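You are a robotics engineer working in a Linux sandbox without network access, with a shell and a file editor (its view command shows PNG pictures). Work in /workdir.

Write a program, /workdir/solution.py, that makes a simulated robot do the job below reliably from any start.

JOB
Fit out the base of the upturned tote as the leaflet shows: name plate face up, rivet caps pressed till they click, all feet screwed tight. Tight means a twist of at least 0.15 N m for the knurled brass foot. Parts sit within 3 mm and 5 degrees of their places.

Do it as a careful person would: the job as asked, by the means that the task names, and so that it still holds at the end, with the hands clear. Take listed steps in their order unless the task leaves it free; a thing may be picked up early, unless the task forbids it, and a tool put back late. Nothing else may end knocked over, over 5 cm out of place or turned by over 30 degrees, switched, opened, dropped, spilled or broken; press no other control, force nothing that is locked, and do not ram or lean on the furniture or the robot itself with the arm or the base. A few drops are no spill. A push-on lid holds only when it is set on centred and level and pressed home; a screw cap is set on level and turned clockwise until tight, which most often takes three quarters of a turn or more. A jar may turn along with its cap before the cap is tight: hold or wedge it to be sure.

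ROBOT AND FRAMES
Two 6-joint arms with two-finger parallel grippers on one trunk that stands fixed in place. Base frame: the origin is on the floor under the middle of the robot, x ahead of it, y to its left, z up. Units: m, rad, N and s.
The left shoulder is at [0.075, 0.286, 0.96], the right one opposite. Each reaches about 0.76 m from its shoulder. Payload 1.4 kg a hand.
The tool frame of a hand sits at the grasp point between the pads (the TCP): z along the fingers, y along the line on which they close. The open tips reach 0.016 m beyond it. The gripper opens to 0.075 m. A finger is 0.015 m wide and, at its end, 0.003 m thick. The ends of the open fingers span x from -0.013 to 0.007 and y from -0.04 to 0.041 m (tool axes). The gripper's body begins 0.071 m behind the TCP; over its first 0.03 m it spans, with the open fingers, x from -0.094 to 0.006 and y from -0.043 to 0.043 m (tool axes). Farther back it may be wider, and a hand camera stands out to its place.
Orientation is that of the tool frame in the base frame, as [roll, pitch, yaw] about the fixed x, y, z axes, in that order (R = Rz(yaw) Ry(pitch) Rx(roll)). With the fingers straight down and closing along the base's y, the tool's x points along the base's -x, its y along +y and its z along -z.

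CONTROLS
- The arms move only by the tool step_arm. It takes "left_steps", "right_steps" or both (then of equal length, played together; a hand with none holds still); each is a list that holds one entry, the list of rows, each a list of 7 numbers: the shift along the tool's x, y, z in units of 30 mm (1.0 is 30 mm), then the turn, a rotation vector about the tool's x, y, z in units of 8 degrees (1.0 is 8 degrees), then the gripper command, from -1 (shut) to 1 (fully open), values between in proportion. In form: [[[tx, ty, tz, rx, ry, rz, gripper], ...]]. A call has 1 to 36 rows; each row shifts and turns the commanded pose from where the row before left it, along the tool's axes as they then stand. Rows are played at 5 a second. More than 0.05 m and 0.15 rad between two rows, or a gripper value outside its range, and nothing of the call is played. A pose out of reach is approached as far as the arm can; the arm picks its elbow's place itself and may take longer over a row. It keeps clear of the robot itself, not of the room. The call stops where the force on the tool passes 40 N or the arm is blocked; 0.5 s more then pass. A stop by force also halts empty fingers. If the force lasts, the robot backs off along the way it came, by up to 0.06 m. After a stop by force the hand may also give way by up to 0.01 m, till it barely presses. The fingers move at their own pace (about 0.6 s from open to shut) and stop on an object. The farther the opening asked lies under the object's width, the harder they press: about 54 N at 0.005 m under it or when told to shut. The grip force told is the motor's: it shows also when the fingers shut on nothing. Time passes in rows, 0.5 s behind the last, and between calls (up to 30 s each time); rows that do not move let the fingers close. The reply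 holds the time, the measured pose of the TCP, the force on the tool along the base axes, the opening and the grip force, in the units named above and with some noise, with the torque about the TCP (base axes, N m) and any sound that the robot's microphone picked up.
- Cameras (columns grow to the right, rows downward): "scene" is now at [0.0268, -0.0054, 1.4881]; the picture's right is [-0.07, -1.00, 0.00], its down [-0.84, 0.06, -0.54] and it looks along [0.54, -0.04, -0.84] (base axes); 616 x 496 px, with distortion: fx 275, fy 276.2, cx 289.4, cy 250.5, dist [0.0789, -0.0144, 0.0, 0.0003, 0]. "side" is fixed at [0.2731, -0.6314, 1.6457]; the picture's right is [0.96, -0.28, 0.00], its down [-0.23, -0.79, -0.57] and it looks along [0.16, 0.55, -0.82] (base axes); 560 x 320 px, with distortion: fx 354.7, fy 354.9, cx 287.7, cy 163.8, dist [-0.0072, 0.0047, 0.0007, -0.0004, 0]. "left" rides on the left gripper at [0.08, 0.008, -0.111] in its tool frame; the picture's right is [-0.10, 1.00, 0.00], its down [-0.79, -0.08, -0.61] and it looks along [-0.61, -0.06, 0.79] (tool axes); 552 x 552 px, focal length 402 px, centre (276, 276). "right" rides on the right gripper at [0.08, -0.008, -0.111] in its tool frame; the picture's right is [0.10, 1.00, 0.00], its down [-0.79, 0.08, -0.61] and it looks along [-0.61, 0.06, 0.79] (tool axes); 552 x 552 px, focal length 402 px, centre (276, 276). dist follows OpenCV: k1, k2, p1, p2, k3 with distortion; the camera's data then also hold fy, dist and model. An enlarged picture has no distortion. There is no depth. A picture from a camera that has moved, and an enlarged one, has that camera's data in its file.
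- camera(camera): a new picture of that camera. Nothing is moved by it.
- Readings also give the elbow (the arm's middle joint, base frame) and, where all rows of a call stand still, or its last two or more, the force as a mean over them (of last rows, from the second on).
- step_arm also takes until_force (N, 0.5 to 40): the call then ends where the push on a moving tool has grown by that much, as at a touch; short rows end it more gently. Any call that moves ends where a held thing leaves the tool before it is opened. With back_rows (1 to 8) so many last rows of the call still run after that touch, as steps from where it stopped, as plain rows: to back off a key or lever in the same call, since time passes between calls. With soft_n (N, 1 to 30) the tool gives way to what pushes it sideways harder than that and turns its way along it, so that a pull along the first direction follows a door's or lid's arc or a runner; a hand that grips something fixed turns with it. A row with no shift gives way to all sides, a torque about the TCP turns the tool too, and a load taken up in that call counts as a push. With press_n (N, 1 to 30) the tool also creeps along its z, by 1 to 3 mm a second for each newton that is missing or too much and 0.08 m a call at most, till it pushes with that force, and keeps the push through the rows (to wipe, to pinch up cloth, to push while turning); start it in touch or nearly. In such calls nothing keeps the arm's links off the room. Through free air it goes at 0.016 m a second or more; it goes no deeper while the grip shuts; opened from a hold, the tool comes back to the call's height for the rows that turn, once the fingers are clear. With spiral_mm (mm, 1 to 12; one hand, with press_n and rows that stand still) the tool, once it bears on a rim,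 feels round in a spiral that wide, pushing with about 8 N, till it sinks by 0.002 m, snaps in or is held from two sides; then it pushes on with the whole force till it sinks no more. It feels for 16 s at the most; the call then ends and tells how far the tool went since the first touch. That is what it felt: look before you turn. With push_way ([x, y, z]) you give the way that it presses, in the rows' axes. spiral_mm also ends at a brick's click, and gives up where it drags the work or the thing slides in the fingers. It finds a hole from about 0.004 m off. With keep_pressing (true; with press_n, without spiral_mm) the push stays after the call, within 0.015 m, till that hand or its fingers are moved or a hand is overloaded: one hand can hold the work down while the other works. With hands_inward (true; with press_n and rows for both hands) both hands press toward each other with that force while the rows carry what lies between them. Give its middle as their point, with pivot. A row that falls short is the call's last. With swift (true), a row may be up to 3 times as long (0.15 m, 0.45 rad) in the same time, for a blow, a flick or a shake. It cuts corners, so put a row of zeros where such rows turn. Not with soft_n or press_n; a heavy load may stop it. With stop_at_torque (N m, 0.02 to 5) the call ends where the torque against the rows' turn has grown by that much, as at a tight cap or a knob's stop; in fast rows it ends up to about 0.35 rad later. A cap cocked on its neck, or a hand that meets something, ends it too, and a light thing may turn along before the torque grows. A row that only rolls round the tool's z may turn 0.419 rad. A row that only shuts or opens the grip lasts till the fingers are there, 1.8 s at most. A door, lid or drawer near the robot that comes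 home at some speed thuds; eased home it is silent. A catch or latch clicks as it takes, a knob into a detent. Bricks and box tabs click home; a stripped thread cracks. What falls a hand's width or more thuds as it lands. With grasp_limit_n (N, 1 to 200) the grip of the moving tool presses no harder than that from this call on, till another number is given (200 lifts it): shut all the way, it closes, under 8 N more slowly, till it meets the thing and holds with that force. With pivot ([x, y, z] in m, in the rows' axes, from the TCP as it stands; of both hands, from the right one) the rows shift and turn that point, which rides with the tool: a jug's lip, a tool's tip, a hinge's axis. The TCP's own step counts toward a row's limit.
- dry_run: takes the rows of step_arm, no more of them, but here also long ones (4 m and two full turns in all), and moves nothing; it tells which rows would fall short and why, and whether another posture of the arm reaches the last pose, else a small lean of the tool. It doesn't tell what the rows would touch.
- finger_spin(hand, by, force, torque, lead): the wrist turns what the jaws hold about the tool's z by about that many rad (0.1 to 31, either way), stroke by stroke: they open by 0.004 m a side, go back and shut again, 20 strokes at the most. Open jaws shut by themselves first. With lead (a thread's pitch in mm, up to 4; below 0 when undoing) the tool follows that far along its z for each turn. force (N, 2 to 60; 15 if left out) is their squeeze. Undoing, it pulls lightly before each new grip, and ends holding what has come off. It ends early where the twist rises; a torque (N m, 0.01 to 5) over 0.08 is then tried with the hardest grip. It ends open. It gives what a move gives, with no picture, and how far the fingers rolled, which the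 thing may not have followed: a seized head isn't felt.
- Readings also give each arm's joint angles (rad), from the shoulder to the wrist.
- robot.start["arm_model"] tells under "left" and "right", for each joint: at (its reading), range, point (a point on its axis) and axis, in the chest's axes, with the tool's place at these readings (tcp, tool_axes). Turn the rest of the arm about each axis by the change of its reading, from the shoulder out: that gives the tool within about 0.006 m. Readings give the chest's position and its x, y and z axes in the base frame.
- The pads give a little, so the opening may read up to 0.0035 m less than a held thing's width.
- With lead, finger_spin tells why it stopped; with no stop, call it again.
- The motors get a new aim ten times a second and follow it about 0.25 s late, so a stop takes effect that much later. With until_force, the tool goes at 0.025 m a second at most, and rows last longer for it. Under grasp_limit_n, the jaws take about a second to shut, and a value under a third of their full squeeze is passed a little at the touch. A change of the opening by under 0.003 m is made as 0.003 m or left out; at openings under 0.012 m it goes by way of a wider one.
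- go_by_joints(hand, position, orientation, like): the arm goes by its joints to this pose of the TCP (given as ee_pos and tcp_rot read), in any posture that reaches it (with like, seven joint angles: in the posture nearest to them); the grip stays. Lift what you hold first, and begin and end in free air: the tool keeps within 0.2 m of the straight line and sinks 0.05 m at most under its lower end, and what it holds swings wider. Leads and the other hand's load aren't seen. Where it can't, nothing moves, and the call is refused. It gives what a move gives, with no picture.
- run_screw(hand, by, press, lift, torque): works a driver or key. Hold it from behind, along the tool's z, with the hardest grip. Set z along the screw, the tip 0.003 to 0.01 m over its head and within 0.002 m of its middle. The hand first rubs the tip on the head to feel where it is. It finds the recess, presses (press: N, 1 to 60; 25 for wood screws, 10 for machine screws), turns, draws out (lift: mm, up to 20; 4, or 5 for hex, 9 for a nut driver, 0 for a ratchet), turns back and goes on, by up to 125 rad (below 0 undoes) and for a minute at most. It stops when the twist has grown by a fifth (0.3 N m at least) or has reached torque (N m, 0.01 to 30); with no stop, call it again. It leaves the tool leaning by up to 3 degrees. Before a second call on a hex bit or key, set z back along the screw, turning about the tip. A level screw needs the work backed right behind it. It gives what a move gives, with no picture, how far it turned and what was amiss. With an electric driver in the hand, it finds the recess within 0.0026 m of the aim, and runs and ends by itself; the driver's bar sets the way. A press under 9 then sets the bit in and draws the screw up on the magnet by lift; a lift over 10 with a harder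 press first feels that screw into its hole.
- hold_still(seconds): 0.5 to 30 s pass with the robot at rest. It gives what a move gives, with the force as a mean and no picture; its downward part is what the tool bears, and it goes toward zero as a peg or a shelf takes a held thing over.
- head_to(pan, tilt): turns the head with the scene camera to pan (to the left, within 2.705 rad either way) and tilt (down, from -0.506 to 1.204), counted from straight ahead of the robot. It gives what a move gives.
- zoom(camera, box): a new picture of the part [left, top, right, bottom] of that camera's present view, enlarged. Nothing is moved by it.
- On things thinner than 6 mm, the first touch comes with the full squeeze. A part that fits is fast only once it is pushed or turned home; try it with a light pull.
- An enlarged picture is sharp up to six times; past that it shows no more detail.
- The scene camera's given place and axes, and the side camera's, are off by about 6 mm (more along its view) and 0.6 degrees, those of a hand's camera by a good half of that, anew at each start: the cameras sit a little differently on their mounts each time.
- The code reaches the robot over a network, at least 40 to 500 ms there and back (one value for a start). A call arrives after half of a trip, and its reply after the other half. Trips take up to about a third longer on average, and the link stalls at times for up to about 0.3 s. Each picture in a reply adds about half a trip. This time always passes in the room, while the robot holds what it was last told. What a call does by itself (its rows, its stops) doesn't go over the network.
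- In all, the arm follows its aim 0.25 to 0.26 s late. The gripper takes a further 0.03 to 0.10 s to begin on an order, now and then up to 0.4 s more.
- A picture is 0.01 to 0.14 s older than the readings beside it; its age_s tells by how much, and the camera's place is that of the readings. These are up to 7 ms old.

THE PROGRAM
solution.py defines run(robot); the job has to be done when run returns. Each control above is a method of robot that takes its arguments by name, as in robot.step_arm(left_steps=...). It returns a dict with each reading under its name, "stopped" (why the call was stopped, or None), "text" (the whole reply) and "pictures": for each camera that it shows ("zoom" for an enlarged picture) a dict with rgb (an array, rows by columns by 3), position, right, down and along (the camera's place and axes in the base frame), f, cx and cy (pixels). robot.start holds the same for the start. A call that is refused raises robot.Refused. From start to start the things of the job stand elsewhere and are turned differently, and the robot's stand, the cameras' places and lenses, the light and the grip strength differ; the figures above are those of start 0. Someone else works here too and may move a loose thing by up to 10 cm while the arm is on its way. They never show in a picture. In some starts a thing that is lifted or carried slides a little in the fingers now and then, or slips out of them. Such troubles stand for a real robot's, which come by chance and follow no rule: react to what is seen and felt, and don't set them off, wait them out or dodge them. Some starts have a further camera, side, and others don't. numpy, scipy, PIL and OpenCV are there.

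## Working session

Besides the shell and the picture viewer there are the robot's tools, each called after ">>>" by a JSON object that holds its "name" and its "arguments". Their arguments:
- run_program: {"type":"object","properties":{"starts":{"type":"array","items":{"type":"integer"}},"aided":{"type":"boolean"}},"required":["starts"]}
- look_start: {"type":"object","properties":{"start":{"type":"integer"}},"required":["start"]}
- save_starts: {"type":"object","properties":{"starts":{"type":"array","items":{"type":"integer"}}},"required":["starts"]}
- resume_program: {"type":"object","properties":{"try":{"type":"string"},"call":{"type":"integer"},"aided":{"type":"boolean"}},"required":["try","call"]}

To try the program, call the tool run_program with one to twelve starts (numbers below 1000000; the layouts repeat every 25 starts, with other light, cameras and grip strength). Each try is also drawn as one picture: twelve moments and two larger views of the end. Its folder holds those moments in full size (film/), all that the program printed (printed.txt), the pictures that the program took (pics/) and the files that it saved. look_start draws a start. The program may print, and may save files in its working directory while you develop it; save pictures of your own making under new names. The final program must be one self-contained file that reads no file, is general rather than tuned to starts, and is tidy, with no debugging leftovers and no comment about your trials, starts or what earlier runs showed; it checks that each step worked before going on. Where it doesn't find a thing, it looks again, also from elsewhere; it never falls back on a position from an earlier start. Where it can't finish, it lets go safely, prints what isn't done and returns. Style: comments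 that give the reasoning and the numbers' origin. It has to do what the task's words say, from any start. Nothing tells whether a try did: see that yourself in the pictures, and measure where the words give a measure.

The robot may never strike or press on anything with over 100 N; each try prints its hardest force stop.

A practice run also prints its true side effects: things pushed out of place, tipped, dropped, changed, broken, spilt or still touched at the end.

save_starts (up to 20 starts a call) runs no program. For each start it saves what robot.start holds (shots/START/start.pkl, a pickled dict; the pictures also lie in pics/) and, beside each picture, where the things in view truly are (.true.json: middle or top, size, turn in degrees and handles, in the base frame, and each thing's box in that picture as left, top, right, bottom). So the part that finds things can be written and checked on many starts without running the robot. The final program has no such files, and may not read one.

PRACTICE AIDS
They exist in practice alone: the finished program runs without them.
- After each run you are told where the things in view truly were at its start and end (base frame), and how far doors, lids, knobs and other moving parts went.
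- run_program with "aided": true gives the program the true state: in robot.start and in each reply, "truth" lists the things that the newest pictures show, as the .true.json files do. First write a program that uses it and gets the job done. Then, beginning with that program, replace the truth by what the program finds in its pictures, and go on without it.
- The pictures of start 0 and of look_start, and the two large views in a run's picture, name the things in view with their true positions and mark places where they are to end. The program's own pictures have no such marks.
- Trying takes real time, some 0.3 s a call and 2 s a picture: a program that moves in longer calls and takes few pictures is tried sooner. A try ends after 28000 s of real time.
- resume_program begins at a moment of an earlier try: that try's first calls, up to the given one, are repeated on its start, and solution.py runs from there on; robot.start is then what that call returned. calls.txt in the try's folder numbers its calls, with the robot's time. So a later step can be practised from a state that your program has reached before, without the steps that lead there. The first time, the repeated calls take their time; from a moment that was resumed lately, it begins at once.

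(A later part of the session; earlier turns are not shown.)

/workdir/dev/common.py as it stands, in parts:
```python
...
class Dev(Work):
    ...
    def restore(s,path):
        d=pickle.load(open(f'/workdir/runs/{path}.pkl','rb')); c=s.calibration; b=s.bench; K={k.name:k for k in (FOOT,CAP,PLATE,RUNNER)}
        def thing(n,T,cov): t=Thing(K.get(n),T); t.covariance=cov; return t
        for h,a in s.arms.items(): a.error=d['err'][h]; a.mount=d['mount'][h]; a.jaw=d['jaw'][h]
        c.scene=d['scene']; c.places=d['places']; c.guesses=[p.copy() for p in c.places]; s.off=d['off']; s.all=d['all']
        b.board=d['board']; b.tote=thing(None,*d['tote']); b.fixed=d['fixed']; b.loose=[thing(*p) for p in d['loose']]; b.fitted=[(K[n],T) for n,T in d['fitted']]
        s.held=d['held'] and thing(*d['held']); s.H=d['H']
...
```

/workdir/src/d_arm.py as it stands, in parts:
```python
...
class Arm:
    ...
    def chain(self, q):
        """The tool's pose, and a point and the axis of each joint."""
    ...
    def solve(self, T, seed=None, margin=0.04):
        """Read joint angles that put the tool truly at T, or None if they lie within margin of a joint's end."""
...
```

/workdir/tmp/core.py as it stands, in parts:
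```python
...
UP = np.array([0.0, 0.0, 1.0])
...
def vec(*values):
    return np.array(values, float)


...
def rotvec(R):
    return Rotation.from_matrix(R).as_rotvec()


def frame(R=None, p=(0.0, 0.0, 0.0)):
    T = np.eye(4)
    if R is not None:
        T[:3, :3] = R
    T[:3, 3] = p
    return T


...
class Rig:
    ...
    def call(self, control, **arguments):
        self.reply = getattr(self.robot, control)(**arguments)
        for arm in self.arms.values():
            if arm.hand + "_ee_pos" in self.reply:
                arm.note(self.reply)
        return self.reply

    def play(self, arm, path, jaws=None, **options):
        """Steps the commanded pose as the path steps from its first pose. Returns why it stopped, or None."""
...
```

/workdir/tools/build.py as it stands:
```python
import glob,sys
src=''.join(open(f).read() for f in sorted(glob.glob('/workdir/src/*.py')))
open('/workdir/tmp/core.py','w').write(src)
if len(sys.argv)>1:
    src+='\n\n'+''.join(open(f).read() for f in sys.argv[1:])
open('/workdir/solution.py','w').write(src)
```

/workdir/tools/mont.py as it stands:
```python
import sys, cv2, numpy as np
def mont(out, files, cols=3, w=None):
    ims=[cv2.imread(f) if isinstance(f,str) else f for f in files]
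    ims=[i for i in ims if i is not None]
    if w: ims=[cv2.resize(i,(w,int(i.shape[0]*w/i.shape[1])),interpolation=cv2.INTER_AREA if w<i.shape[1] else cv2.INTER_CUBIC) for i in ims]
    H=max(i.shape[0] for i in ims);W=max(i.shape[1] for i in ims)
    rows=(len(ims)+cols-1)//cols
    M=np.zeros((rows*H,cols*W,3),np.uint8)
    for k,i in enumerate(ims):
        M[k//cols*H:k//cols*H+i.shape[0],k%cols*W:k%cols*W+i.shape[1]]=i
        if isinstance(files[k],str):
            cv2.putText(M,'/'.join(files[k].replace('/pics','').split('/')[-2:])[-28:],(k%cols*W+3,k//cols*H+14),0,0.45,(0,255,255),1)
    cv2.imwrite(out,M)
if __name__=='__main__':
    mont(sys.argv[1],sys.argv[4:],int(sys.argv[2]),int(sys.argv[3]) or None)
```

>>> {"name": "run_program", "arguments": {"starts": [0,6], "aided": true}}

```text
start 0: the program crashed; ended at 314 s after 235 calls; force stops 1, the hardest at 40 N; side effects: none; picture: runs/018_start0/film.png
truly, at the start (base frame, m): upturned tote bag middle [0.546, -0.061, 0.818], turned 11.0 degrees; leather runner middle [0.5, 0.167, 0.759], turned -93.0 degrees; leather runner middle [0.566, 0.164, 0.759], turned -93.0 degrees; brass name plate middle [0.539, -0.335, 0.758], turned -93.0 degrees; rivet cap middle [0.503, -0.25, 0.754], turned -39.0 degrees; rivet cap middle [0.497, -0.442, 0.754], turned 101.0 degrees; knurled brass foot middle [0.303, 0.128, 0.748], turned -172.0 degrees; knurled brass foot middle [0.333, -0.077, 0.757], turned 146.0 degrees; knurled brass foot middle [0.313, -0.142, 0.752], turned -161.0 degrees; knurled brass foot middle [0.475, -0.211, 0.757], turned 61.0 degrees; tote job board middle [0.476, -0.087, 0.748], turned -93.0 degrees
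truly, at the end (base frame, m): upturned tote bag middle [0.547, -0.061, 0.818], turned 11.0 degrees; leather runner middle [0.5, 0.168, 0.759], turned -93.0 degrees; leather runner middle [0.566, 0.164, 0.759], turned -93.0 degrees; brass name plate middle [0.588, -0.039, 0.88], turned 14.0 degrees; rivet cap middle [0.616, -0.018, 0.882], turned 21.0 degrees; rivet cap middle [0.654, -0.277, 0.747], turned -175.0 degrees; knurled brass foot middle [0.303, 0.128, 0.748], turned -172.0 degrees; knurled brass foot middle [0.334, -0.077, 0.757], turned 146.0 degrees; knurled brass foot middle [0.313, -0.142, 0.752], turned -162.0 degrees; knurled brass foot middle [0.475, -0.211, 0.757], turned 61.0 degrees; tote job board middle [0.476, -0.087, 0.748], turned -93.0 degrees
724
177 over [[-2.0, 3.0, 26.7]]
185 over [[0.7, 0.5, 7.4]]
193 over [[0.9, 0.1, 12.6]]
196 over [[0.3, -1.5, 9.3]]
204 over [[0.6, 0.5, 7.0]]
213 down [[0.4, -1.0, 6.8]]
213 set 274.0 [ 0.5089 -0.0646  0.9054] z [ 0.406 -0.012 -0.914] yaw 0.6 F [3.91 1.96 5.07] T [-0.02  0.11  0.08] w 0.0122 31.2 []
('cap', [-28.6, -0.5, 13.5], -156.0, 1, 'bag', [0.547, -0.061, 0.818], 11.0, 0)
215 press 10 277.2 [ 0.5091 -0.0641  0.9051] z [ 0.417 -0.008 -0.909] yaw 0.6 F [3.11 1.68 8.58] T [-0.04  0.13  0.02] w 0.012 53.7 []
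217 rel [-29.4, -0.7, 9.8] 0.726571719072687
('cap', [-27.6, -0.7, 13.5], -156.0, 1, 'bag', [0.547, -0.061, 0.818], 11.0, 0)
218 press 16 279.4 [ 0.5094 -0.0637  0.9036] z [ 0.434 -0.001 -0.901] yaw 0.7 F [ 1.02  0.88 11.91] T [-0.07  0.2   0.05] w 0.012 54.0 []
220 rel [-29.1, -0.5, 9.5] 0.3859167998420929
('cap', [-27.6, -0.7, 13.5], -156.0, 0, 'bag', [0.547, -0.061, 0.818], 11.0, 0)
221 press 22 281.5 [ 0.515  -0.0633  0.8978] z [ 0.463 -0.001 -0.886] yaw 0.6 F [-0.99  0.15 15.09] T [-0.14  0.2  -0.02] w 0.0122 54.0 []
223 rel [-22.9, -1.2, 2.2] 2.6115783401888835
('cap', [-23.5, -0.5, 7.5], -134.0, 63, 'bag', [0.547, -0.061, 0.818], 11.0, 0)
224 press 30 283.7 [ 0.5203 -0.0625  0.8942] z [ 0.498  0.003 -0.867] yaw 0.3 F [-3.06 -0.97 19.51] T [-0.22  0.18 -0.03] w 0.0123 54.1 []
226 rel [-16.7, -1.3, 0.6] 7.236344550418687
('cap', [-18.6, -1.5, 6.5], -100.0, 90, 'bag', [0.547, -0.061, 0.818], 11.0, 0)
('cap', [-18.2, 0.5, 6.5], -101.0, 90, 'bag', [0.547, -0.061, 0.818], 11.0, 0)
kept cap3 at call 229
plan runner left 3.04 lean 45.0
Traceback (most recent call last):
  File "solution.py", line 1302, in run
    a,S=s.direct(part,frame(p=(0,y,0))); s.release(a); s.rise(a); b.fitted.append((RUNNER,frame(p=(0,y,0)))); s.see_tote(a); s.shot('runner'); print(s.tr('runner',apply(b.tote.T,(0,y,0)))); s.keep(f'runner{len(b.fitted)}')
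        ~~~~~~~~^^^^^^^^^^^^^^^^^^^^^^^
  File "solution.py", line 1282, in direct
    s.pick(a,part,grip); s.say(a,'picked'); s.shot('held'); s.note('H change',unnudge(inv(inv(grip(part.T))@part.T)@s.H) if not part.kind.round else s.H[:3,3])
    ~~~~~~^^^^^^^^^^^^^
  File "solution.py", line 1111, in pick
    raise Trouble(f"the {kind.name} is not where it was")
<run_path>.Trouble: the runner is not where it was

start 6: the program crashed; ended at 270 s after 205 calls; force stops 0; side effects: ft cap1 is still touched; picture: runs/018_start6/film.png
truly, at the start (base frame, m): upturned tote bag middle [0.422, -0.066, 0.818], turned -95.0 degrees; leather runner middle [0.438, 0.208, 0.759], turned -95.0 degrees; leather runner middle [0.504, 0.203, 0.759], turned -95.0 degrees; brass name plate middle [0.458, -0.295, 0.758], turned -95.0 degrees; rivet cap middle [0.277, -0.255, 0.754], turned 58.0 degrees; rivet cap middle [0.373, -0.359, 0.754], turned 152.0 degrees; knurled brass foot middle [0.3, 0.144, 0.757], turned -100.0 degrees; knurled brass foot middle [0.293, 0.272, 0.757], turned 9.0 degrees; knurled brass foot middle [0.549, -0.019, 0.757], turned 49.0 degrees; knurled brass foot middle [0.288, -0.364, 0.757], turned -153.0 degrees; tote job board middle [0.404, -0.045, 0.748], turned -95.0 degrees
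truly, at the end (base frame, m): upturned tote bag middle [0.423, -0.066, 0.818], turned -95.0 degrees; leather runner middle [0.438, 0.209, 0.759], turned -95.0 degrees; leather runner middle [0.504, 0.203, 0.759], turned -95.0 degrees; brass name plate middle [0.423, -0.066, 0.875], turned -95.0 degrees; rivet cap middle [0.438, -0.086, 0.881], turned 132.0 degrees; rivet cap middle [0.369, -0.357, 0.779], turned 151.0 degrees; knurled brass foot middle [0.3, 0.144, 0.757], turned -100.0 degrees; knurled brass foot middle [0.293, 0.272, 0.757], turned 9.0 degrees; knurled brass foot middle [0.549, -0.019, 0.757], turned 49.0 degrees; knurled brass foot middle [0.288, -0.364, 0.757], turned -153.0 degrees; tote job board middle [0.404, -0.044, 0.748], turned -95.0 degrees
ge [0.2, 0.2, 18.2]
seat 0.0004921066388691401
129 over [[-0.7, 1.5, 28.1]]
137 over [[1.1, -1.3, 10.0]]
145 over [[1.2, -1.0, 9.8]]
153 over [[1.4, -0.6, 9.2]]
161 over [[0.7, -0.6, 9.4]]
170 down [[-7.9, 16.7, -2.7]]
170 set 234.7 [ 0.4266 -0.0801  0.8934] z [ 0.058  0.014 -0.998] yaw -14.9 F [-1.77 -2.93  8.12] T [-0.18  0.04  0.06] w 0.0133 35.3 []
('cap', [22.8, 15.0, 6.5], 236.0, 25, 'bag', [0.423, -0.066, 0.818], -95.0, 0)
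172 press 10 237.8 [ 0.427  -0.0793  0.893 ] z [ 0.059  0.018 -0.998] yaw -15.0 F [-1.04 -2.45 10.89] T [-0.24  0.1   0.02] w 0.0133 35.3 []
174 rel [22.2, 16.6, 0.5] 5.852415896300652
('cap', [21.8, 15.0, 6.5], 235.0, 23, 'bag', [0.423, -0.066, 0.818], -95.0, 0)
175 press 16 239.9 [ 0.4273 -0.0788  0.8926] z [ 0.06   0.019 -0.998] yaw -15.0 F [ 1.94 -1.58 15.51] T [-0.21  0.08 -0.01] w 0.0133 34.7 []
177 rel [21.8, 16.7, 0.4] 5.678730751270251
('cap', [21.8, 15.0, 6.5], 235.0, 22, 'bag', [0.423, -0.066, 0.818], -95.0, 0)
178 press 22 242.0 [ 0.4277 -0.0782  0.8912] z [ 0.069  0.025 -0.997] yaw -15.0 F [ 1.92 -2.22 18.99] T [-0.29  0.07  0.04] w 0.0133 35.4 []
180 rel [21.8, 16.9, 0.2] 5.7325883001652675
('cap', [21.7, 16.0, 6.5], 234.0, 21, 'bag', [0.423, -0.066, 0.818], -95.0, 0)
181 press 30 244.1 [ 0.4278 -0.0781  0.8892] z [ 0.076  0.03  -0.997] yaw -15.0 F [ 0.71 -3.46 24.01] T [-0.41  0.2   0.  ] w 0.0133 34.7 []
183 rel [21.8, 17.5, -0.2] 6.584334017296346
('cap', [21.7, 16.0, 6.5], 234.0, 22, 'bag', [0.423, -0.066, 0.818], -95.0, 0)
('cap', [20.7, 15.9, 6.5], 233.0, 19, 'bag', [0.423, -0.066, 0.818], -95.0, 0)
kept cap2 at call 186
plan cap right 0.0 lean -0.0
205 picked 270.0 [ 0.3712 -0.3523  0.7924] z [-0.002  0.003 -1.   ] yaw -109.9 F [-0.7 -0.1 -1.3] T [-0.02 -0.04  0.  ] w 0.0129 34.9 []
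205 H change [-0.2, 0.2, 16.2]
seat inf
Traceback (most recent call last):
  File "solution.py", line 1294, in run
    a,S=s.direct(part,frame(p=post+(0,0,0.003)))
        ~~~~~~~~^^^^^^^^^^^^^^^^^^^^^^^^^^^^^^^^
  File "solution.py", line 1284, in direct
    m=s.set_on(a,S); s.say(a,'set'); s.shot('set'); print(s.tr(part.kind.name,s.held.T[:3,3]))
  File "solution.py", line 1148, in set_on
    over = pin.height + 0.002 - S[2, 3]
                                ~^^^^^^
TypeError: 'NoneType' object is not subscriptable
```

```bash
cd /workdir; cut -c1-260 runs/018_start6/printed.txt | head -32; echo; cut -c1-260 runs/018_start0/printed.txt | head -42; ls runs/018_start6/*.jpg runs/018_start0/*.jpg; cat runs/018_start6/calls.txt | sed -n 125,172p | awk '{printf "%s %s %s | ", $1,$2,$4}'
```

```text
no seam
left 88 [-1.05 -0.58 -0.37  4.2   0.13 -1.35  0.06  0.22  0.29 -0.16] [ 1.  -0.9  3.1] [-0.04 -0.33 -0.09] place [ 0.4116 -0.061  -1.6374] 1
right 175 [ 1.94  0.25 -1.44  0.81  1.73 -1.72  0.02  0.2   0.41 -0.12] [ 1.4 -3.4  1.5] [-0.04  0.07  0.09] place [ 0.4155 -0.0576 -1.6272] 4
48 off [-0.0083 -0.0047  0.      0.      0.      0.0308]
kept state at call 48
plan plate right 0.17 lean 5.0
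76 picked 141.0 [ 0.4558 -0.2871  0.7968] z [-0.005  0.072 -0.997] yaw 86.7 F [ 0.1  0.9 -2.1] T [ 0.03 -0.04 -0.01] w 0.0228 39.4 []
76 H change [1.0, -0.2, 0.0, 15.4, 9.9, -0.4]
seat 0.16136461358401857
79 over [[0.2, -0.1, 28.5], [0.2, -0.1, 28.3]]
86 over [[-0.8, -0.1, 10.2], [-0.8, -0.2, 10.4]]
91 over [[0.2, -0.4, 11.2], [0.2, -0.4, 11.2]]
93 down [[-1.1, 0.8, 8.4], [-1.1, 0.8, 8.8]]
93 set 159.3 [ 0.4169 -0.0547  0.8987] z [-0.004  0.08  -0.997] yaw 86.8 F [3.18 2.38 2.44] T [-0.1   0.02  0.  ] w 0.0228 39.4 []
('plate', [-1.2, 1.9, 9.5], 0.0, 0, 'bag', [0.422, -0.066, 0.818], -95.0, 0)
('plate', [-0.1, 1.0, 6.5], 2.0, 7, 'bag', [0.422, -0.066, 0.818], -95.0, 0)
kept plate at call 96
plan cap right 0.0 lean -0.0
120 picked 191.4 [ 0.2775 -0.2503  0.7956] z [ 0.002  0.001 -1.   ] yaw -99.7 F [ 0.6 -0.3 -3. ] T [ 0.02 -0.05  0.06] w 0.0129 34.6 []
120 H change [0.2, 0.2, 18.2]
seat 0.0004921066388691401
129 over [[-0.7, 1.5, 28.1]]
137 over [[1.1, -1.3, 10.0]]
145 over [[1.2, -1.0, 9.8]]
153 over [[1.4, -0.6, 9.2]]
161 over [[0.7, -0.6, 9.4]]
170 down [[-7.9, 16.7, -2.7]]
170 set 234.7 [ 0.4266 -0.0801  0.8934] z [ 0.058  0.014 -0.998] yaw -14.9 F [-1.77 -2.93  8.12] T [-0.18  0.04  0.06] w 0.0133 35.3 []
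('cap', [22.8, 15.0, 6.5], 236.0, 25, 'bag', [0.423, -0.066, 0.818], -95.0, 0)
172 press 10 237.8 [ 0.427  -0.0793  0.893 ] z [ 0.059  0.018 -0.998] yaw -15.0 F [-1.04 -2.45 10.89] T [-0.24  0.1   0.02] w 0.0133 35.3 []
174 rel [22.2, 16.6, 0.5] 5.852415896300652
('cap', [21.8, 15.0, 6.5], 235.0, 23, 'bag', [0.423, -0.066, 0.818], -95.0, 0)

no seam
no seam
no seam
no seam
left 43 [ 1.35 -0.09  0.92  2.78  1.    0.44 -0.    0.05  0.34 -0.14] [14.2  1.2  6.2] [-0.05  0.42  0.11] place [ 0.5401 -0.0506  0.1997] 0
right 69 [ 0.36 -0.27 -0.05  0.71  0.23 -1.41  0.03  0.03  0.32 -0.08] [ 0.   0.  -1.7] [ 0.26 -0.04 -0.26] place [ 0.5438 -0.0582  0.1973] 4
49 off [-0.0025 -0.0002  0.      0.      0.      0.0053]
kept state at call 49
plan plate right 0.5 lean 30.0
71 picked 130.7 [ 0.5328 -0.3284  0.7941] z [-0.033 -0.494 -0.869] yaw -92.1 F [ 1.6 -0.5 -2.5] T [ 0.01 -0.05  0.  ] w 0.0229 32.4 []
71 H change [0.9, -0.0, 3.3, -3.3, -0.2, -3.5]
seat 0.5097903709115443
74 over [[1.6, -1.2, 29.1], [1.6, -0.8, 28.7]]
81 over [[-0.2, -0.1, 10.5], [-0.2, -0.2, 10.7]]
83 down [[1.0, -1.0, 10.6], [1.0, -1.2, 10.7]]
83 set 145.8 [ 0.5396 -0.0599  0.8982] z [ 0.495  0.105 -0.863] yaw 11.3 F [3.63 1.38 4.31] T [-0.12  0.12 -0.06] w 0.0229 32.4 []
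('plate', [3.1, 0.4, 9.5], 0.0, 0, 'bag', [0.546, -0.061, 0.818], 11.0, 0)
('plate', [3.1, 0.4, 9.5], 0.0, 0, 'bag', [0.546, -0.061, 0.818], 11.0, 0)
kept plate at call 86
plan cap right 0.61 lean 35.0
104 picked 172.4 [ 0.4933 -0.244   0.7929] z [ 0.49  -0.29  -0.822] yaw -29.9 F [ 0.1  0.6 -1.9] T [-0.03 -0.05  0.  ] w 0.0128 32.2 []
104 H change [8.2, 0.2, 17.5]
seat 0.29724093650400824
108 over [[1.9, -1.0, 29.1]]
116 over [[-0.0, 1.0, 9.3]]
124 over [[0.4, -0.1, 8.4]]
127 down [[0.6, -0.4, 8.1]]
127 set 193.3 [ 0.5692 -0.0538  0.9049] z [ 0.544  0.207 -0.813] yaw 21.0 F [1.06 0.55 5.22] T [0.   0.06 0.  ] w 0.0128 32.2 []
('cap', [32.7, 0.8, 16.5], 2.0, 1, 'bag', [0.546, -0.061, 0.818], 11.0, 0)
129 press 10 196.6 [ 0.5692 -0.0536  0.9042] z [ 0.551  0.211 -0.808] yaw 21.0 F [2.4  1.07 9.42] T [-0.08  0.15 -0.06] w 0.0126 54.3 []
131 rel [32.2, 0.5, 10.1] 0.4964075109547432
('cap', [32.7, 0.8, 16.5], 2.0, 1, 'bag', [0.546, -0.061, 0.818], 11.0, 0)
132 press 16 198.7 [ 0.5851 -0.045   0.8987] z [ 0.608  0.24  -0.757] yaw 20.9 F [0.92 0.61 8.3 ] T [-0.05  0.09  0.  ] w 0.0125 53.7 []
134 rel [51.3, 5.8, 5.6] 1.7983740673501907
('cap', [51.0, 5.4, 12.5], 5.0, 7, 'bag', [0.547, -0.061, 0.818], 11.0, 0)
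135 press 22 200.9 [ 0.5933 -0.0406  0.8945] z [ 0.65   0.259 -0.714] yaw 20.8 F [ 1.45  0.68 11.96] T [0.   0.04 0.02] w 0.0125 54.1 []
137 rel [60.8, 8.1, 2.0] 0.7654861589013258
('cap', [60.8, 8.6, 10.5], 8.0, 12, 'bag', [0.547, -0.061, 0.818], 11.0, 0)
138 press 30 203.0 [ 0.6027 -0.0353  0.8916] z [ 0.7    0.284 -0.655] yaw 20.8 F [-0.58 -0.43 15.11] T [0.03 0.02 0.03] w 0.0125 54.4 []
140 rel [72.5, 11.5, -0.1] 4.808617320282405
('cap', [73.5, 11.2, 9.5], 9.0, 10, 'bag', [0.547, -0.061, 0.818], 11.0, 0)
('cap', [74.8, 28.3, 7.5], 10.0, 31, 'bag', [0.547, -0.061, 0.818], 11.0, 0)
runs/018_start0/0071_held.jpg
runs/018_start0/0083_set.jpg
runs/018_start0/0086_plate.jpg
runs/018_start0/0104_held.jpg
runs/018_start0/0127_set.jpg
runs/018_start0/0131_press.jpg
runs/018_start0/0134_press.jpg
runs/018_start0/0137_press.jpg
runs/018_start0/0140_press.jpg
runs/018_start0/0143_cap.jpg
runs/018_start0/0170_held.jpg
runs/018_start0/0213_set.jpg
runs/018_start0/0217_press.jpg
runs/018_start0/0220_press.jpg
runs/018_start0/0223_press.jpg
runs/018_start0/0226_press.jpg
runs/018_start0/0229_cap.jpg
runs/018_start6/0076_held.jpg
runs/018_start6/0093_set.jpg
runs/018_start6/0096_plate.jpg
runs/018_start6/0120_held.jpg
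runs/018_start6/0170_set.jpg
runs/018_start6/0174_press.jpg
runs/018_start6/0177_press.jpg
runs/018_start6/0180_press.jpg
runs/018_start6/0183_press.jpg
runs/018_start6/0186_cap.jpg
runs/018_start6/0205_held.jpg
125 204.1 step_arm | 126 205.0 step_arm | 127 205.8 step_arm | 128 206.0 camera | 129 206.2 zoom | 130 207.6 step_arm | 131 208.4 step_arm | 132 209.2 step_arm | 133 210.0 step_arm | 134 210.9 step_arm | 135 211.7 step_arm | 136 211.8 camera | 137 212.1 zoom | 138 213.0 step_arm | 139 213.8 step_arm | 140 214.7 step_arm | 141 215.5 step_arm | 142 216.3 step_arm | 143 217.2 step_arm | 144 217.3 camera | 145 217.5 zoom | 146 218.4 step_arm | 147 219.3 step_arm | 148 220.1 step_arm | 149 220.9 step_arm | 150 221.8 step_arm | 151 222.6 step_arm | 152 222.7 camera | 153 223.0 zoom | 154 223.9 step_arm | 155 224.7 step_arm | 156 225.5 step_arm | 157 226.4 step_arm | 158 227.2 step_arm | 159 228.0 step_arm | 160 228.2 camera | 161 228.4 zoom | 162 229.3 step_arm | 163 230.2 step_arm | 164 231.0 step_arm | 165 231.8 step_arm | 166 232.6 step_arm | 167 233.5 step_arm | 168 234.7 step_arm | 169 234.8 camera | 170 235.1 zoom | 171 236.2 step_arm | 172 237.8 step_arm | 
```

```bash
cd /workdir; python3 tools/mont.py tmp/a.png 3 520 runs/018_start0/0071_held.jpg runs/018_start0/0083_set.jpg runs/018_start0/0127_set.jpg runs/018_start6/0076_held.jpg runs/018_start6/0093_set.jpg runs/018_start6/0096_plate.jpg
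cat > dev/t7.py <<'E'
def run(robot):
    s=Dev(robot); s.restore('018_start6/state'); a=s.arms['right']; a.jaw=0; out=[]
    def fine():
        q=a.q.copy()
        for i in range(3):
            T,P,A=a.chain(q); J=np.vstack([np.cross(A,T[:3,3]-P).T,A.T]); q=q+np.linalg.solve(J,np.r_[a.read[:3,3]-T[:3,3],rotvec(a.read[:3,:3]@T[:3,:3].T)])
        return q
    q0=fine(); p0=a.read[:3,3].copy(); c=q0.copy(); print(q0,a.q)
    def step(d,waits=2):
        nonlocal c
        s.play(a,[a.chain(c)[0],a.chain(c+d)[0]]); c=c+d; L=[fine()-q0]
        for w in range(waits): s.call('hold_still',seconds=[0.5,2][w]); L.append(fine()-q0)
        print(((c-q0)*1000).round(1),'|',*[(l*1000).round(1) for l in L],a.force.round(1))
    for sg,n in ((1,6),(-1,8),(1,4)):
        for i in range(n): step(sg*vec(0.002,-0.002,-0.002,0.004,0.004,0.004))
    for sg in (1,-1,1,-1): step(sg*vec(0.02,-0.02,-0.02,0.04,0.04,0.04))
E
python3 tools/build.py dev/common.py dev/t7.py
```

```text
(no output)
```

View /workdir/tmp/a.png

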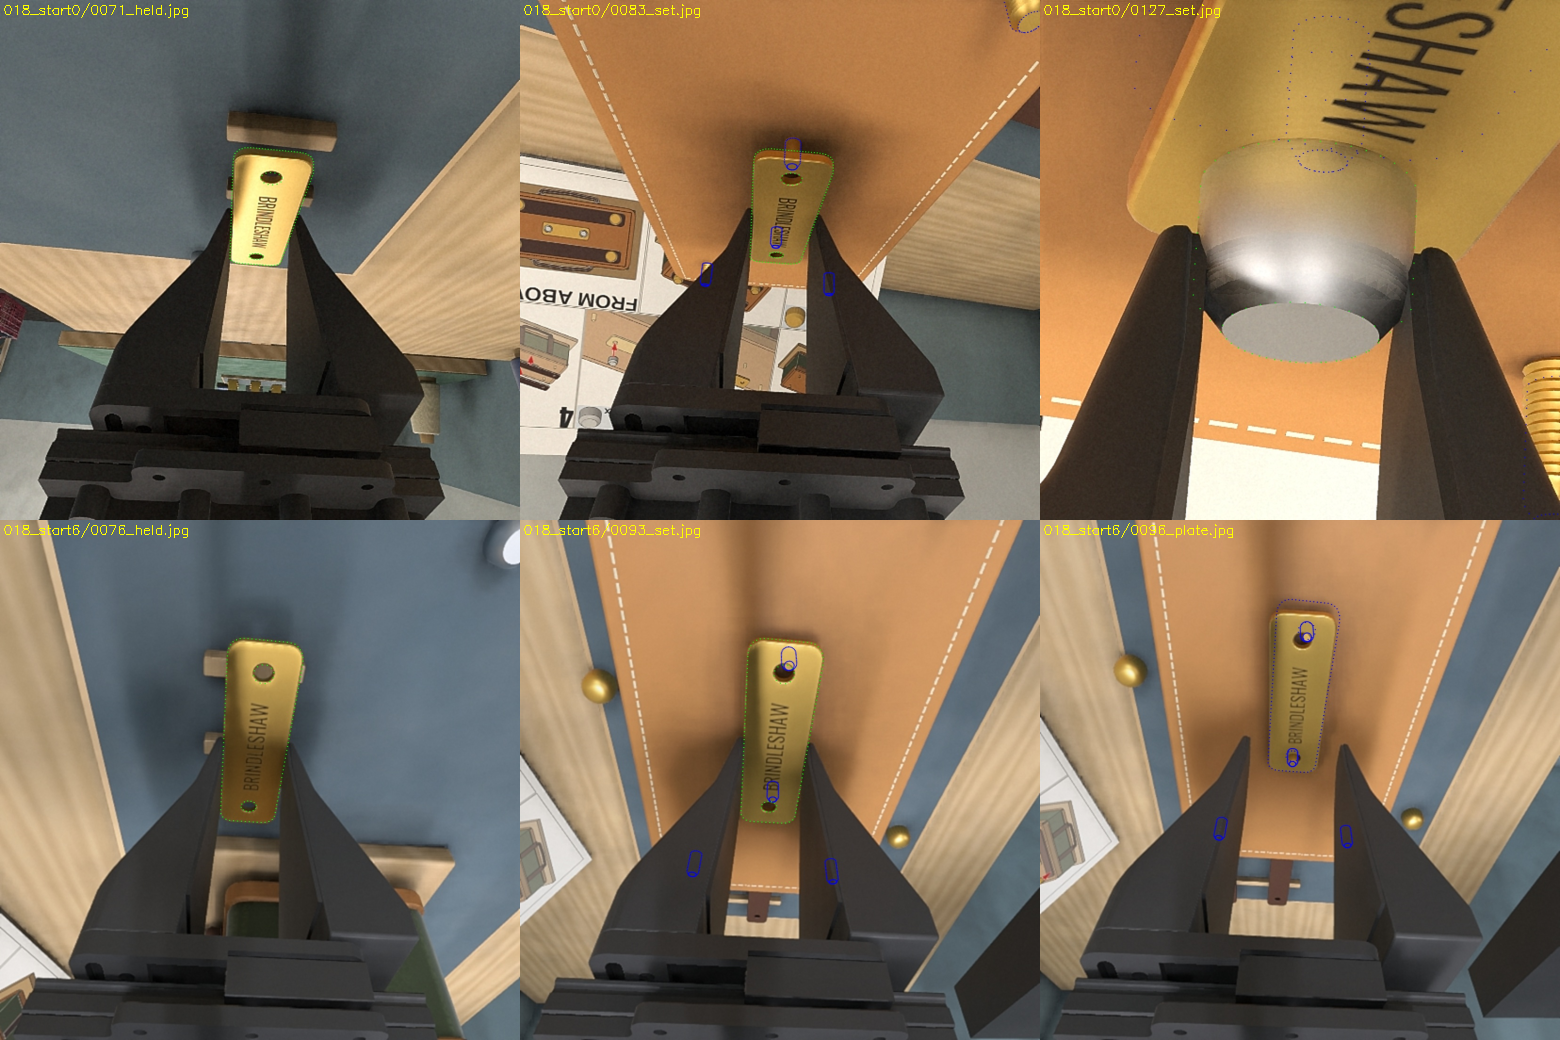

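>>> {"name": "resume_program", "arguments": {"try": "runs/018_start6", "call": 78, "aided": true}}

```text
start 6: the program ran to its end; ended at 250 s after 68 calls; force stops 0; side effects: ft plate is still touched; picture: runs/019_start6/film.png
truly, at the start (base frame, m): upturned tote bag middle [0.422, -0.066, 0.818], turned -95.0 degrees; leather runner middle [0.438, 0.208, 0.759], turned -95.0 degrees; leather runner middle [0.504, 0.203, 0.759], turned -95.0 degrees; brass name plate middle [0.458, -0.295, 0.758], turned -95.0 degrees; rivet cap middle [0.277, -0.255, 0.754], turned 58.0 degrees; rivet cap middle [0.373, -0.359, 0.754], turned 152.0 degrees; knurled brass foot middle [0.3, 0.144, 0.757], turned -100.0 degrees; knurled brass foot middle [0.293, 0.272, 0.757], turned 9.0 degrees; knurled brass foot middle [0.549, -0.019, 0.757], turned 49.0 degrees; knurled brass foot middle [0.288, -0.364, 0.757], turned -153.0 degrees; tote job board middle [0.404, -0.045, 0.748], turned -95.0 degrees
truly, at the end (base frame, m): upturned tote bag middle [0.422, -0.066, 0.818], turned -95.0 degrees; leather runner middle [0.438, 0.208, 0.759], turned -95.0 degrees; leather runner middle [0.504, 0.203, 0.759], turned -95.0 degrees; brass name plate middle [0.421, -0.063, 0.914], turned -95.0 degrees; rivet cap middle [0.277, -0.255, 0.754], turned 58.0 degrees; rivet cap middle [0.373, -0.359, 0.754], turned 152.0 degrees; knurled brass foot middle [0.3, 0.144, 0.757], turned -100.0 degrees; knurled brass foot middle [0.293, 0.272, 0.757], turned 9.0 degrees; knurled brass foot middle [0.549, -0.019, 0.757], turned 49.0 degrees; knurled brass foot middle [0.288, -0.364, 0.757], turned -153.0 degrees; tote job board middle [0.404,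 -0.045, 0.748], turned -95.0 degrees; tote leaflet middle [0.742, -0.001, 0.873], turned -85.0 degrees
0.9  25. ] [-0.5 -0.7 -1.3]
[ 10. -10. -10.  20.  20.  20.] | [ 10.8 -13.8 -10.6  14.   20.1  23.7] [ 10.8 -13.8 -11.1  14.4  20.1  23.7] [ 10.8 -13.8 -11.5  14.8  20.1  23.7] [-1.  -0.8 -1.4]
[ 8. -8. -8. 16. 16. 16.] | [ 11.6 -13.8 -11.8  13.7  21.5  24.6] [ 11.6 -13.8 -11.4  13.3  21.5  24.6] [ 11.6 -13.8 -11.4  13.3  21.5  24.6] [ 0.3  0.2 -0.4]
[ 6. -6. -6. 12. 12. 12.] | [  9.9 -12.6 -12.7  14.8  20.1  23.8] [  9.7 -12.2 -13.4  15.1  20.1  23.7] [  9.9 -11.9 -13.9  15.3  20.1  23.9] [-2.  -1.5 -1. ]
[ 4. -4. -4.  8.  8.  8.] | [  7.4 -13.2  -2.6   4.1  14.5  14.4] [  7.9 -14.3  -1.5   2.7  15.9  15.1] [  7.9 -14.3  -1.5   2.7  15.9  15.1] [-0.2  0.3 -0.4]
[ 2. -2. -2.  4.  4.  4.] | [  8.2 -12.8  -3.1  -0.2  15.9  16.6] [  8.2 -12.8  -3.1  -0.2  15.9  16.6] [  8.2 -12.8  -2.7  -0.6  15.9  16.6] [-0.2 -0.2 -0.1]
[0. 0. 0. 0. 0. 0.] | [ 5.2 -9.6 -4.1  0.2  4.   6.3] [  5.6 -11.   -2.5  -1.5   5.4   6.8] [  5.4 -11.3  -1.5  -2.1   5.4   6.6] [-0.9 -0.6 -0.5]
[-2.  2.  2. -4. -4. -4.] | [ 5.2 -7.1 -4.5 -0.4  5.4  5.3] [ 5.2 -7.2 -4.1 -0.8  5.4  5.3] [ 4.9 -7.  -4.3 -0.7  5.4  4.9] [-1.3 -0.7 -0.5]
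[-4.  4.  4. -8. -8. -8.] | [  0.7  -8.7  -0.6 -11.5   1.3   2.5] [  0.7  -9.5   1.1 -12.4   1.3   2.4] [  0.5  -9.8   2.1 -13.    1.3   2.2] [0.4 0.7 0.3]
[-2.  2.  2. -4. -4. -4.] | [  0.8  -7.9  -1.2 -10.2  -0.1   2.4] [  1.3  -9.8   2.  -13.    1.3   3. ] [  0.8  -7.9  -1.2 -10.2  -0.1   2.4] [-0.7 -0.1 -0.6]
[0. 0. 0. 0. 0. 0.] | [ 2.8 -6.3 -5.  -1.8  3.7  1.9] [ 2.9 -5.5 -6.2 -1.3  3.7  2. ] [ 2.8 -5.1 -7.4 -0.6  3.7  1.9] [-2.2 -1.7 -1.6]
[ 2. -2. -2.  4.  4.  4.] | [ 4.4 -6.  -9.5  2.2  3.8  3.5] [ 4.3 -6.3 -8.5  1.6  3.8  3.4] [ 4.3 -6.3 -8.5  1.6  3.8  3.4] [-0.2 -0.2 -0.6]
[ 4. -4. -4.  8.  8.  8.] | [ 5.1 -8.1 -5.7 -0.1  7.   9.3] [ 4.6 -6.2 -8.5  2.4  5.6  8.7] [  5.3  -4.9 -10.5   4.4   7.1   9.2] [ 2.4  1.4 -0. ]
[ 24. -24. -24.  48.  48.  48.] | [ 20.8 -15.  -38.5  50.1  48.   50.4] [ 23.  -13.8 -39.4  50.8  45.7  49.5] [ 23.2 -13.5 -40.4  51.4  45.7  49.7] [ 0.6  0.1 -1.2]
[ 4. -4. -4.  8.  8.  8.] | [  7.  -11.8 -11.3   6.5  15.   13.4] [  6.4 -10.  -13.    8.5  14.4  14.7] [  6.3 -10.3 -12.5   8.3  14.4  14.5] [1.4 1.5 0.2]
[ 24. -24. -24.  48.  48.  48.] | [ 18.6 -22.4 -16.7  32.2  47.3  50.3] [ 18.6 -21.7 -17.   31.9  47.3  50.4] [ 18.9 -21.5 -18.2  32.9  47.2  48.6] [ 0.7 -0.1 -1.2]
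[ 4. -4. -4.  8.  8.  8.] | [  8.9 -15.5 -14.9  15.2  13.7  15.2] [  8.9 -14.9 -14.7  14.8  14.6  17.2] [  8.6 -15.5 -13.2  14.   14.6  16.8] [-0.1  0.5  0.5]
```

```bash
cd /workdir; cut -c1-200 runs/019_start6/printed.txt | head -12
cat > dev/t7.py <<'E'
def run(robot):
    s=Dev(robot); s.restore('018_start6/state'); a=s.arms['right']; a.jaw=0; out=[]
    p0=a.read[:3,3].copy(); c=np.zeros(3); R0=a.read[:3,:3]
    s.call('hold_still',seconds=0.5); print(s.reply['text'])
    def step(d,waits=1,n=1):
        nonlocal c
        s.play(a,[frame(R0,c+d*i/n) for i in range(n+1)]); c=c+d; L=[a.read[:3,3]-p0]
        for w in range(waits): s.call('hold_still',seconds=1); L.append(a.read[:3,3]-p0)
        print((c*1000).round(1),'|',*[(l*1000).round(1) for l in L],(rotvec(a.read[:3,:3]@R0.T)*1000).round(),np.degrees(a.q).round(1),a.force.round(1))
    for ax in np.eye(3):
        for sg,n in ((1,4),(-1,6),(1,2)):
            for i in range(n): step(sg*ax*0.001)
    for i in range(3): step(UP*0.01,1,2); step(-UP*0.01,1,2)
    for i in range(8): step(-UP*0.002,0)
E
python3 tools/build.py dev/common.py dev/t7.py
```

```text
[ 0.6202  0.74    1.0389  1.313   1.4725 -0.8304] [ 0.62   0.738  1.042  1.311  1.473 -0.833]
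[ 2. -2. -2.  4.  4.  4.] | [  4.1  -1.2 -10.5   4.3   7.9   8.8] [ 3.7 -1.7 -9.9  3.4  7.2  8.4] [ 4.2 -3.5 -7.2  1.   8.6 10. ] [ 0.7  0.  -0.5]
[ 4. -4. -4.  8.  8.  8.] | [ 3.6 -4.7 -6.8  2.6  6.5  9.3] [ 3.6 -4.7 -6.3  2.2  6.5  9.3] [ 3.7 -5.2 -5.6  1.9  6.5  9.5] [ 2.4  1.5 -0.1]
[ 6. -6. -6. 12. 12. 12.] | [ 4.2 -7.4 -5.7  4.2  6.5  9.9] [ 4.5 -6.  -8.4  6.8  8.  10.2] [ 4.5 -6.  -8.4  6.8  8.  10.2] [ 1.1  0.5 -0.4]
[ 8. -8. -8. 16. 16. 16.] | [  8.7 -13.9  -2.    3.6  17.8  21.8] [  8.1 -12.4  -3.4   4.9  16.4  21. ] [  8.4 -11.9  -3.6   6.7  18.6  21.3] [ 1.4  0.6 -0.4]
[ 10. -10. -10.  20.  20.  20.] | [ 10.8 -12.2  -7.   10.2  18.7  23.6] [ 10.5 -13.   -6.3   9.   17.2  22.4] [ 10.6 -12.3  -8.3  10.4  17.1  21.5] [-0.8 -1.  -1.6]
[ 12. -12. -12.  24.  24.  24.] | [ 12.3 -14.4  -7.9  13.8  20.9  25.1] [ 12.2 -14.   -8.6  14.1  20.9  25. ] [ 12.2 -13.2 -10.3  15.1  20.9  25. ] [-0.5 -0.7 -1.3]
[ 10. -10. -10.  20.  20.  20.] | [ 10.8 -13.8 -10.6  14.   20.1  23.7] [ 10.8 -13.8 -11.1  14.4  20.1  23.7] [ 10.8 -13.8 -11.5  14.8  20.1  23.7] [-1.  -0.8 -1.4]
[ 8. -8. -8. 16. 16. 16.] | [ 11.6 -13.8 -11.8  13.7  21.5  24.6] [ 11.6 -13.8 -11.4  13.3  21.5  24.6] [ 11.6 -13.8 -11.4  13.3  21.5  24.6] [ 0.3  0.2 -0.4]
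[ 6. -6. -6. 12. 12. 12.] | [  9.9 -12.6 -12.7  14.8  20.1  23.8] [  9.7 -12.2 -13.4  15.1  20.1  23.7] [  9.9 -11.9 -13.9  15.3  20.1  23.9] [-2.  -1.5 -1. ]
[ 4. -4. -4.  8.  8.  8.] | [  7.4 -13.2  -2.6   4.1  14.5  14.4] [  7.9 -14.3  -1.5   2.7  15.9  15.1] [  7.9 -14.3  -1.5   2.7  15.9  15.1] [-0.2  0.3 -0.4]
[ 2. -2. -2.  4.  4.  4.] | [  8.2 -12.8  -3.1  -0.2  15.9  16.6] [  8.2 -12.8  -3.1  -0.2  15.9  16.6] [  8.2 -12.8  -2.7  -0.6  15.9  16.6] [-0.2 -0.2 -0.1]
```

>>> {"name": "resume_program", "arguments": {"try": "runs/018_start6", "call": 78}}

```text
start 6: the program ran to its end; ended at 262 s after 95 calls; force stops 0; side effects: ft plate is still touched; picture: runs/020_start6/film.png
truly, at the start (base frame, m): upturned tote bag middle [0.422, -0.066, 0.818], turned -95.0 degrees; leather runner middle [0.438, 0.208, 0.759], turned -95.0 degrees; leather runner middle [0.504, 0.203, 0.759], turned -95.0 degrees; brass name plate middle [0.458, -0.295, 0.758], turned -95.0 degrees; rivet cap middle [0.277, -0.255, 0.754], turned 58.0 degrees; rivet cap middle [0.373, -0.359, 0.754], turned 152.0 degrees; knurled brass foot middle [0.3, 0.144, 0.757], turned -100.0 degrees; knurled brass foot middle [0.293, 0.272, 0.757], turned 9.0 degrees; knurled brass foot middle [0.549, -0.019, 0.757], turned 49.0 degrees; knurled brass foot middle [0.288, -0.364, 0.757], turned -153.0 degrees; tote job board middle [0.404, -0.045, 0.748], turned -95.0 degrees
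truly, at the end (base frame, m): upturned tote bag middle [0.422, -0.066, 0.818], turned -95.0 degrees; leather runner middle [0.438, 0.208, 0.759], turned -95.0 degrees; leather runner middle [0.504, 0.203, 0.759], turned -95.0 degrees; brass name plate middle [0.424, -0.062, 0.892], turned -95.0 degrees; rivet cap middle [0.277, -0.255, 0.754], turned 58.0 degrees; rivet cap middle [0.373, -0.359, 0.754], turned 152.0 degrees; knurled brass foot middle [0.3, 0.144, 0.757], turned -100.0 degrees; knurled brass foot middle [0.293, 0.272, 0.757], turned 9.0 degrees; knurled brass foot middle [0.549, -0.019, 0.757], turned 49.0 degrees; knurled brass foot middle [0.288, -0.364, 0.757], turned -153.0 degrees; tote job board middle [0.404, -0.045, 0.748], turned -95.0 degrees; tote leaflet middle [0.742, -0.001, 0.873], turned -85.0 degrees
. 4.] | [-0.3  2.2  4.8] [0.2 1.9 4.6] [ 3. -5.  1.] [ 35.7  42.3  58.7  75.8  84.4 -47.5] [-1.2 -1.  -1.3]
[0. 0. 3.] | [0.5 1.7 4.4] [0.5 1.7 4.5] [ 5. -7.  1.] [ 35.7  42.3  58.7  75.7  84.4 -47.5] [ 0.8  0.5 -0.4]
[0. 0. 2.] | [0.5 1.7 4.5] [0.5 1.6 4.5] [ 5. -7.  1.] [ 35.7  42.3  58.7  75.7  84.4 -47.5] [ 0.5  0.4 -0.3]
[0. 0. 1.] | [0.6 1.9 4.4] [0.6 1.8 4.4] [ 5. -7.  1.] [ 35.7  42.3  58.7  75.7  84.4 -47.5] [ 0.5  0.5 -0.2]
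[0. 0. 0.] | [0.  2.  1.9] [0.  1.9 1.8] [ 3. -5.  1.] [ 35.8  42.3  59.3  75.2  84.4 -47.5] [1.9 1.2 0.4]
[ 0.  0. -1.] | [0.3 2.  1.7] [0.3 2.  1.7] [ 5. -8.  2.] [ 35.7  42.3  59.3  75.1  84.4 -47.5] [ 0.1 -0.1 -0.4]
[ 0.  0. -2.] | [0.8 2.2 1.2] [0.7 2.1 1.1] [ 5. -8.  2.] [ 35.7  42.3  59.4  74.9  84.4 -47.5] [1.3 0.9 0.1]
[ 0.  0. -1.] | [0.  2.4 0.9] [0.5 1.7 0.9] [ 5. -8.  1.] [ 35.7  42.3  59.5  74.9  84.4 -47.5] [-0.9 -0.6 -1.2]
[0. 0. 0.] | [0.6 1.6 1. ] [0.3 2.1 1. ] [ 5. -8.  1.] [ 35.7  42.3  59.5  74.9  84.4 -47.5] [ 0.9  0.5 -0.4]
[ 0.  0. 10.] | [ 0.7  2.2 11.8] [ 0.8  2.2 11.9] [  7. -12.   1.] [ 35.7  42.2  57.   77.2  84.4 -47.5] [-1.8 -1.5 -1.4]
[0. 0. 0.] | [0.9 2.3 3.9] [0.9 2.3 3.8] [  5. -10.   1.] [ 35.7  42.3  58.8  75.5  84.4 -47.5] [0.8 0.6 0.3]
[ 0.  0. 10.] | [ 1.9  2.4 13.5] [ 1.8  2.8 13.3] [  8. -13.   1.] [ 35.7  42.5  56.3  77.5  84.4 -47.5] [-1.8 -1.  -1.2]
[0. 0. 0.] | [1.  2.  3.1] [1.  2.  3.1] [ 3. -5.  1.] [ 35.7  42.5  58.6  75.7  84.4 -47.5] [1.6 1.2 0. ]
[ 0.  0. 10.] | [ 1.6  2.8 13.4] [ 1.7  2.8 13.5] [  8. -13.   1.] [ 35.7  42.5  56.3  77.5  84.4 -47.5] [ 0.1 -0.  -0.3]
[0. 0. 0.] | [1.  2.6 3.4] [0.9 2.6 3.4] [ 5. -8.  1.] [ 35.8  42.5  58.6  75.6  84.4 -47.5] [1.4 0.6 0.3]
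[ 0.  0. -2.] | [1.2 2.6 2.3] [ 5. -8.  1.] [ 35.7  42.5  58.8  75.3  84.4 -47.5] [0.7 1.3 0.2]
[ 0.  0. -4.] | [ 0.8  2.6 -0.8] [ 3. -6.  1.] [ 35.8  42.5  59.5  74.7  84.4 -47.5] [1.8 1.6 0.5]
[ 0.  0. -6.] | [-0.2  1.8 -5.9] [-0. -2.  2.] [ 35.8  42.5  60.7  73.8  84.4 -47.5] [3.5 2.3 0.3]
[ 0.  0. -8.] | [ 0.6  1.  -7.9] [-0. -2.  1.] [ 35.6  42.5  61.1  73.4  84.4 -47.5] [ 2.3  2.6 -0.1]
[  0.   0. -10.] | [ 0.7  1.9 -8.9] [ 2. -4.  1.] [ 35.7  42.5  61.3  73.   84.4 -47.5] [2.3 1.2 0.7]
[  0.   0. -12.] | [  0.6   2.1 -10.2] [ 2. -4.  1.] [ 35.7  42.5  61.6  72.7  84.4 -47.5] [ 2.4  2.2 -0.6]
[  0.   0. -14.] | [  1.7   2.3 -11. ] [ 5. -8.  0.] [ 35.7  42.5  61.8  72.3  84.4 -47.5] [2.2 1.5 0.9]
[  0.   0. -16.] | [  1.3   3.3 -11.6] [  5. -10.   1.] [ 35.8  42.5  62.   72.1  84.4 -47.4] [6.3 4.3 0.8]
```

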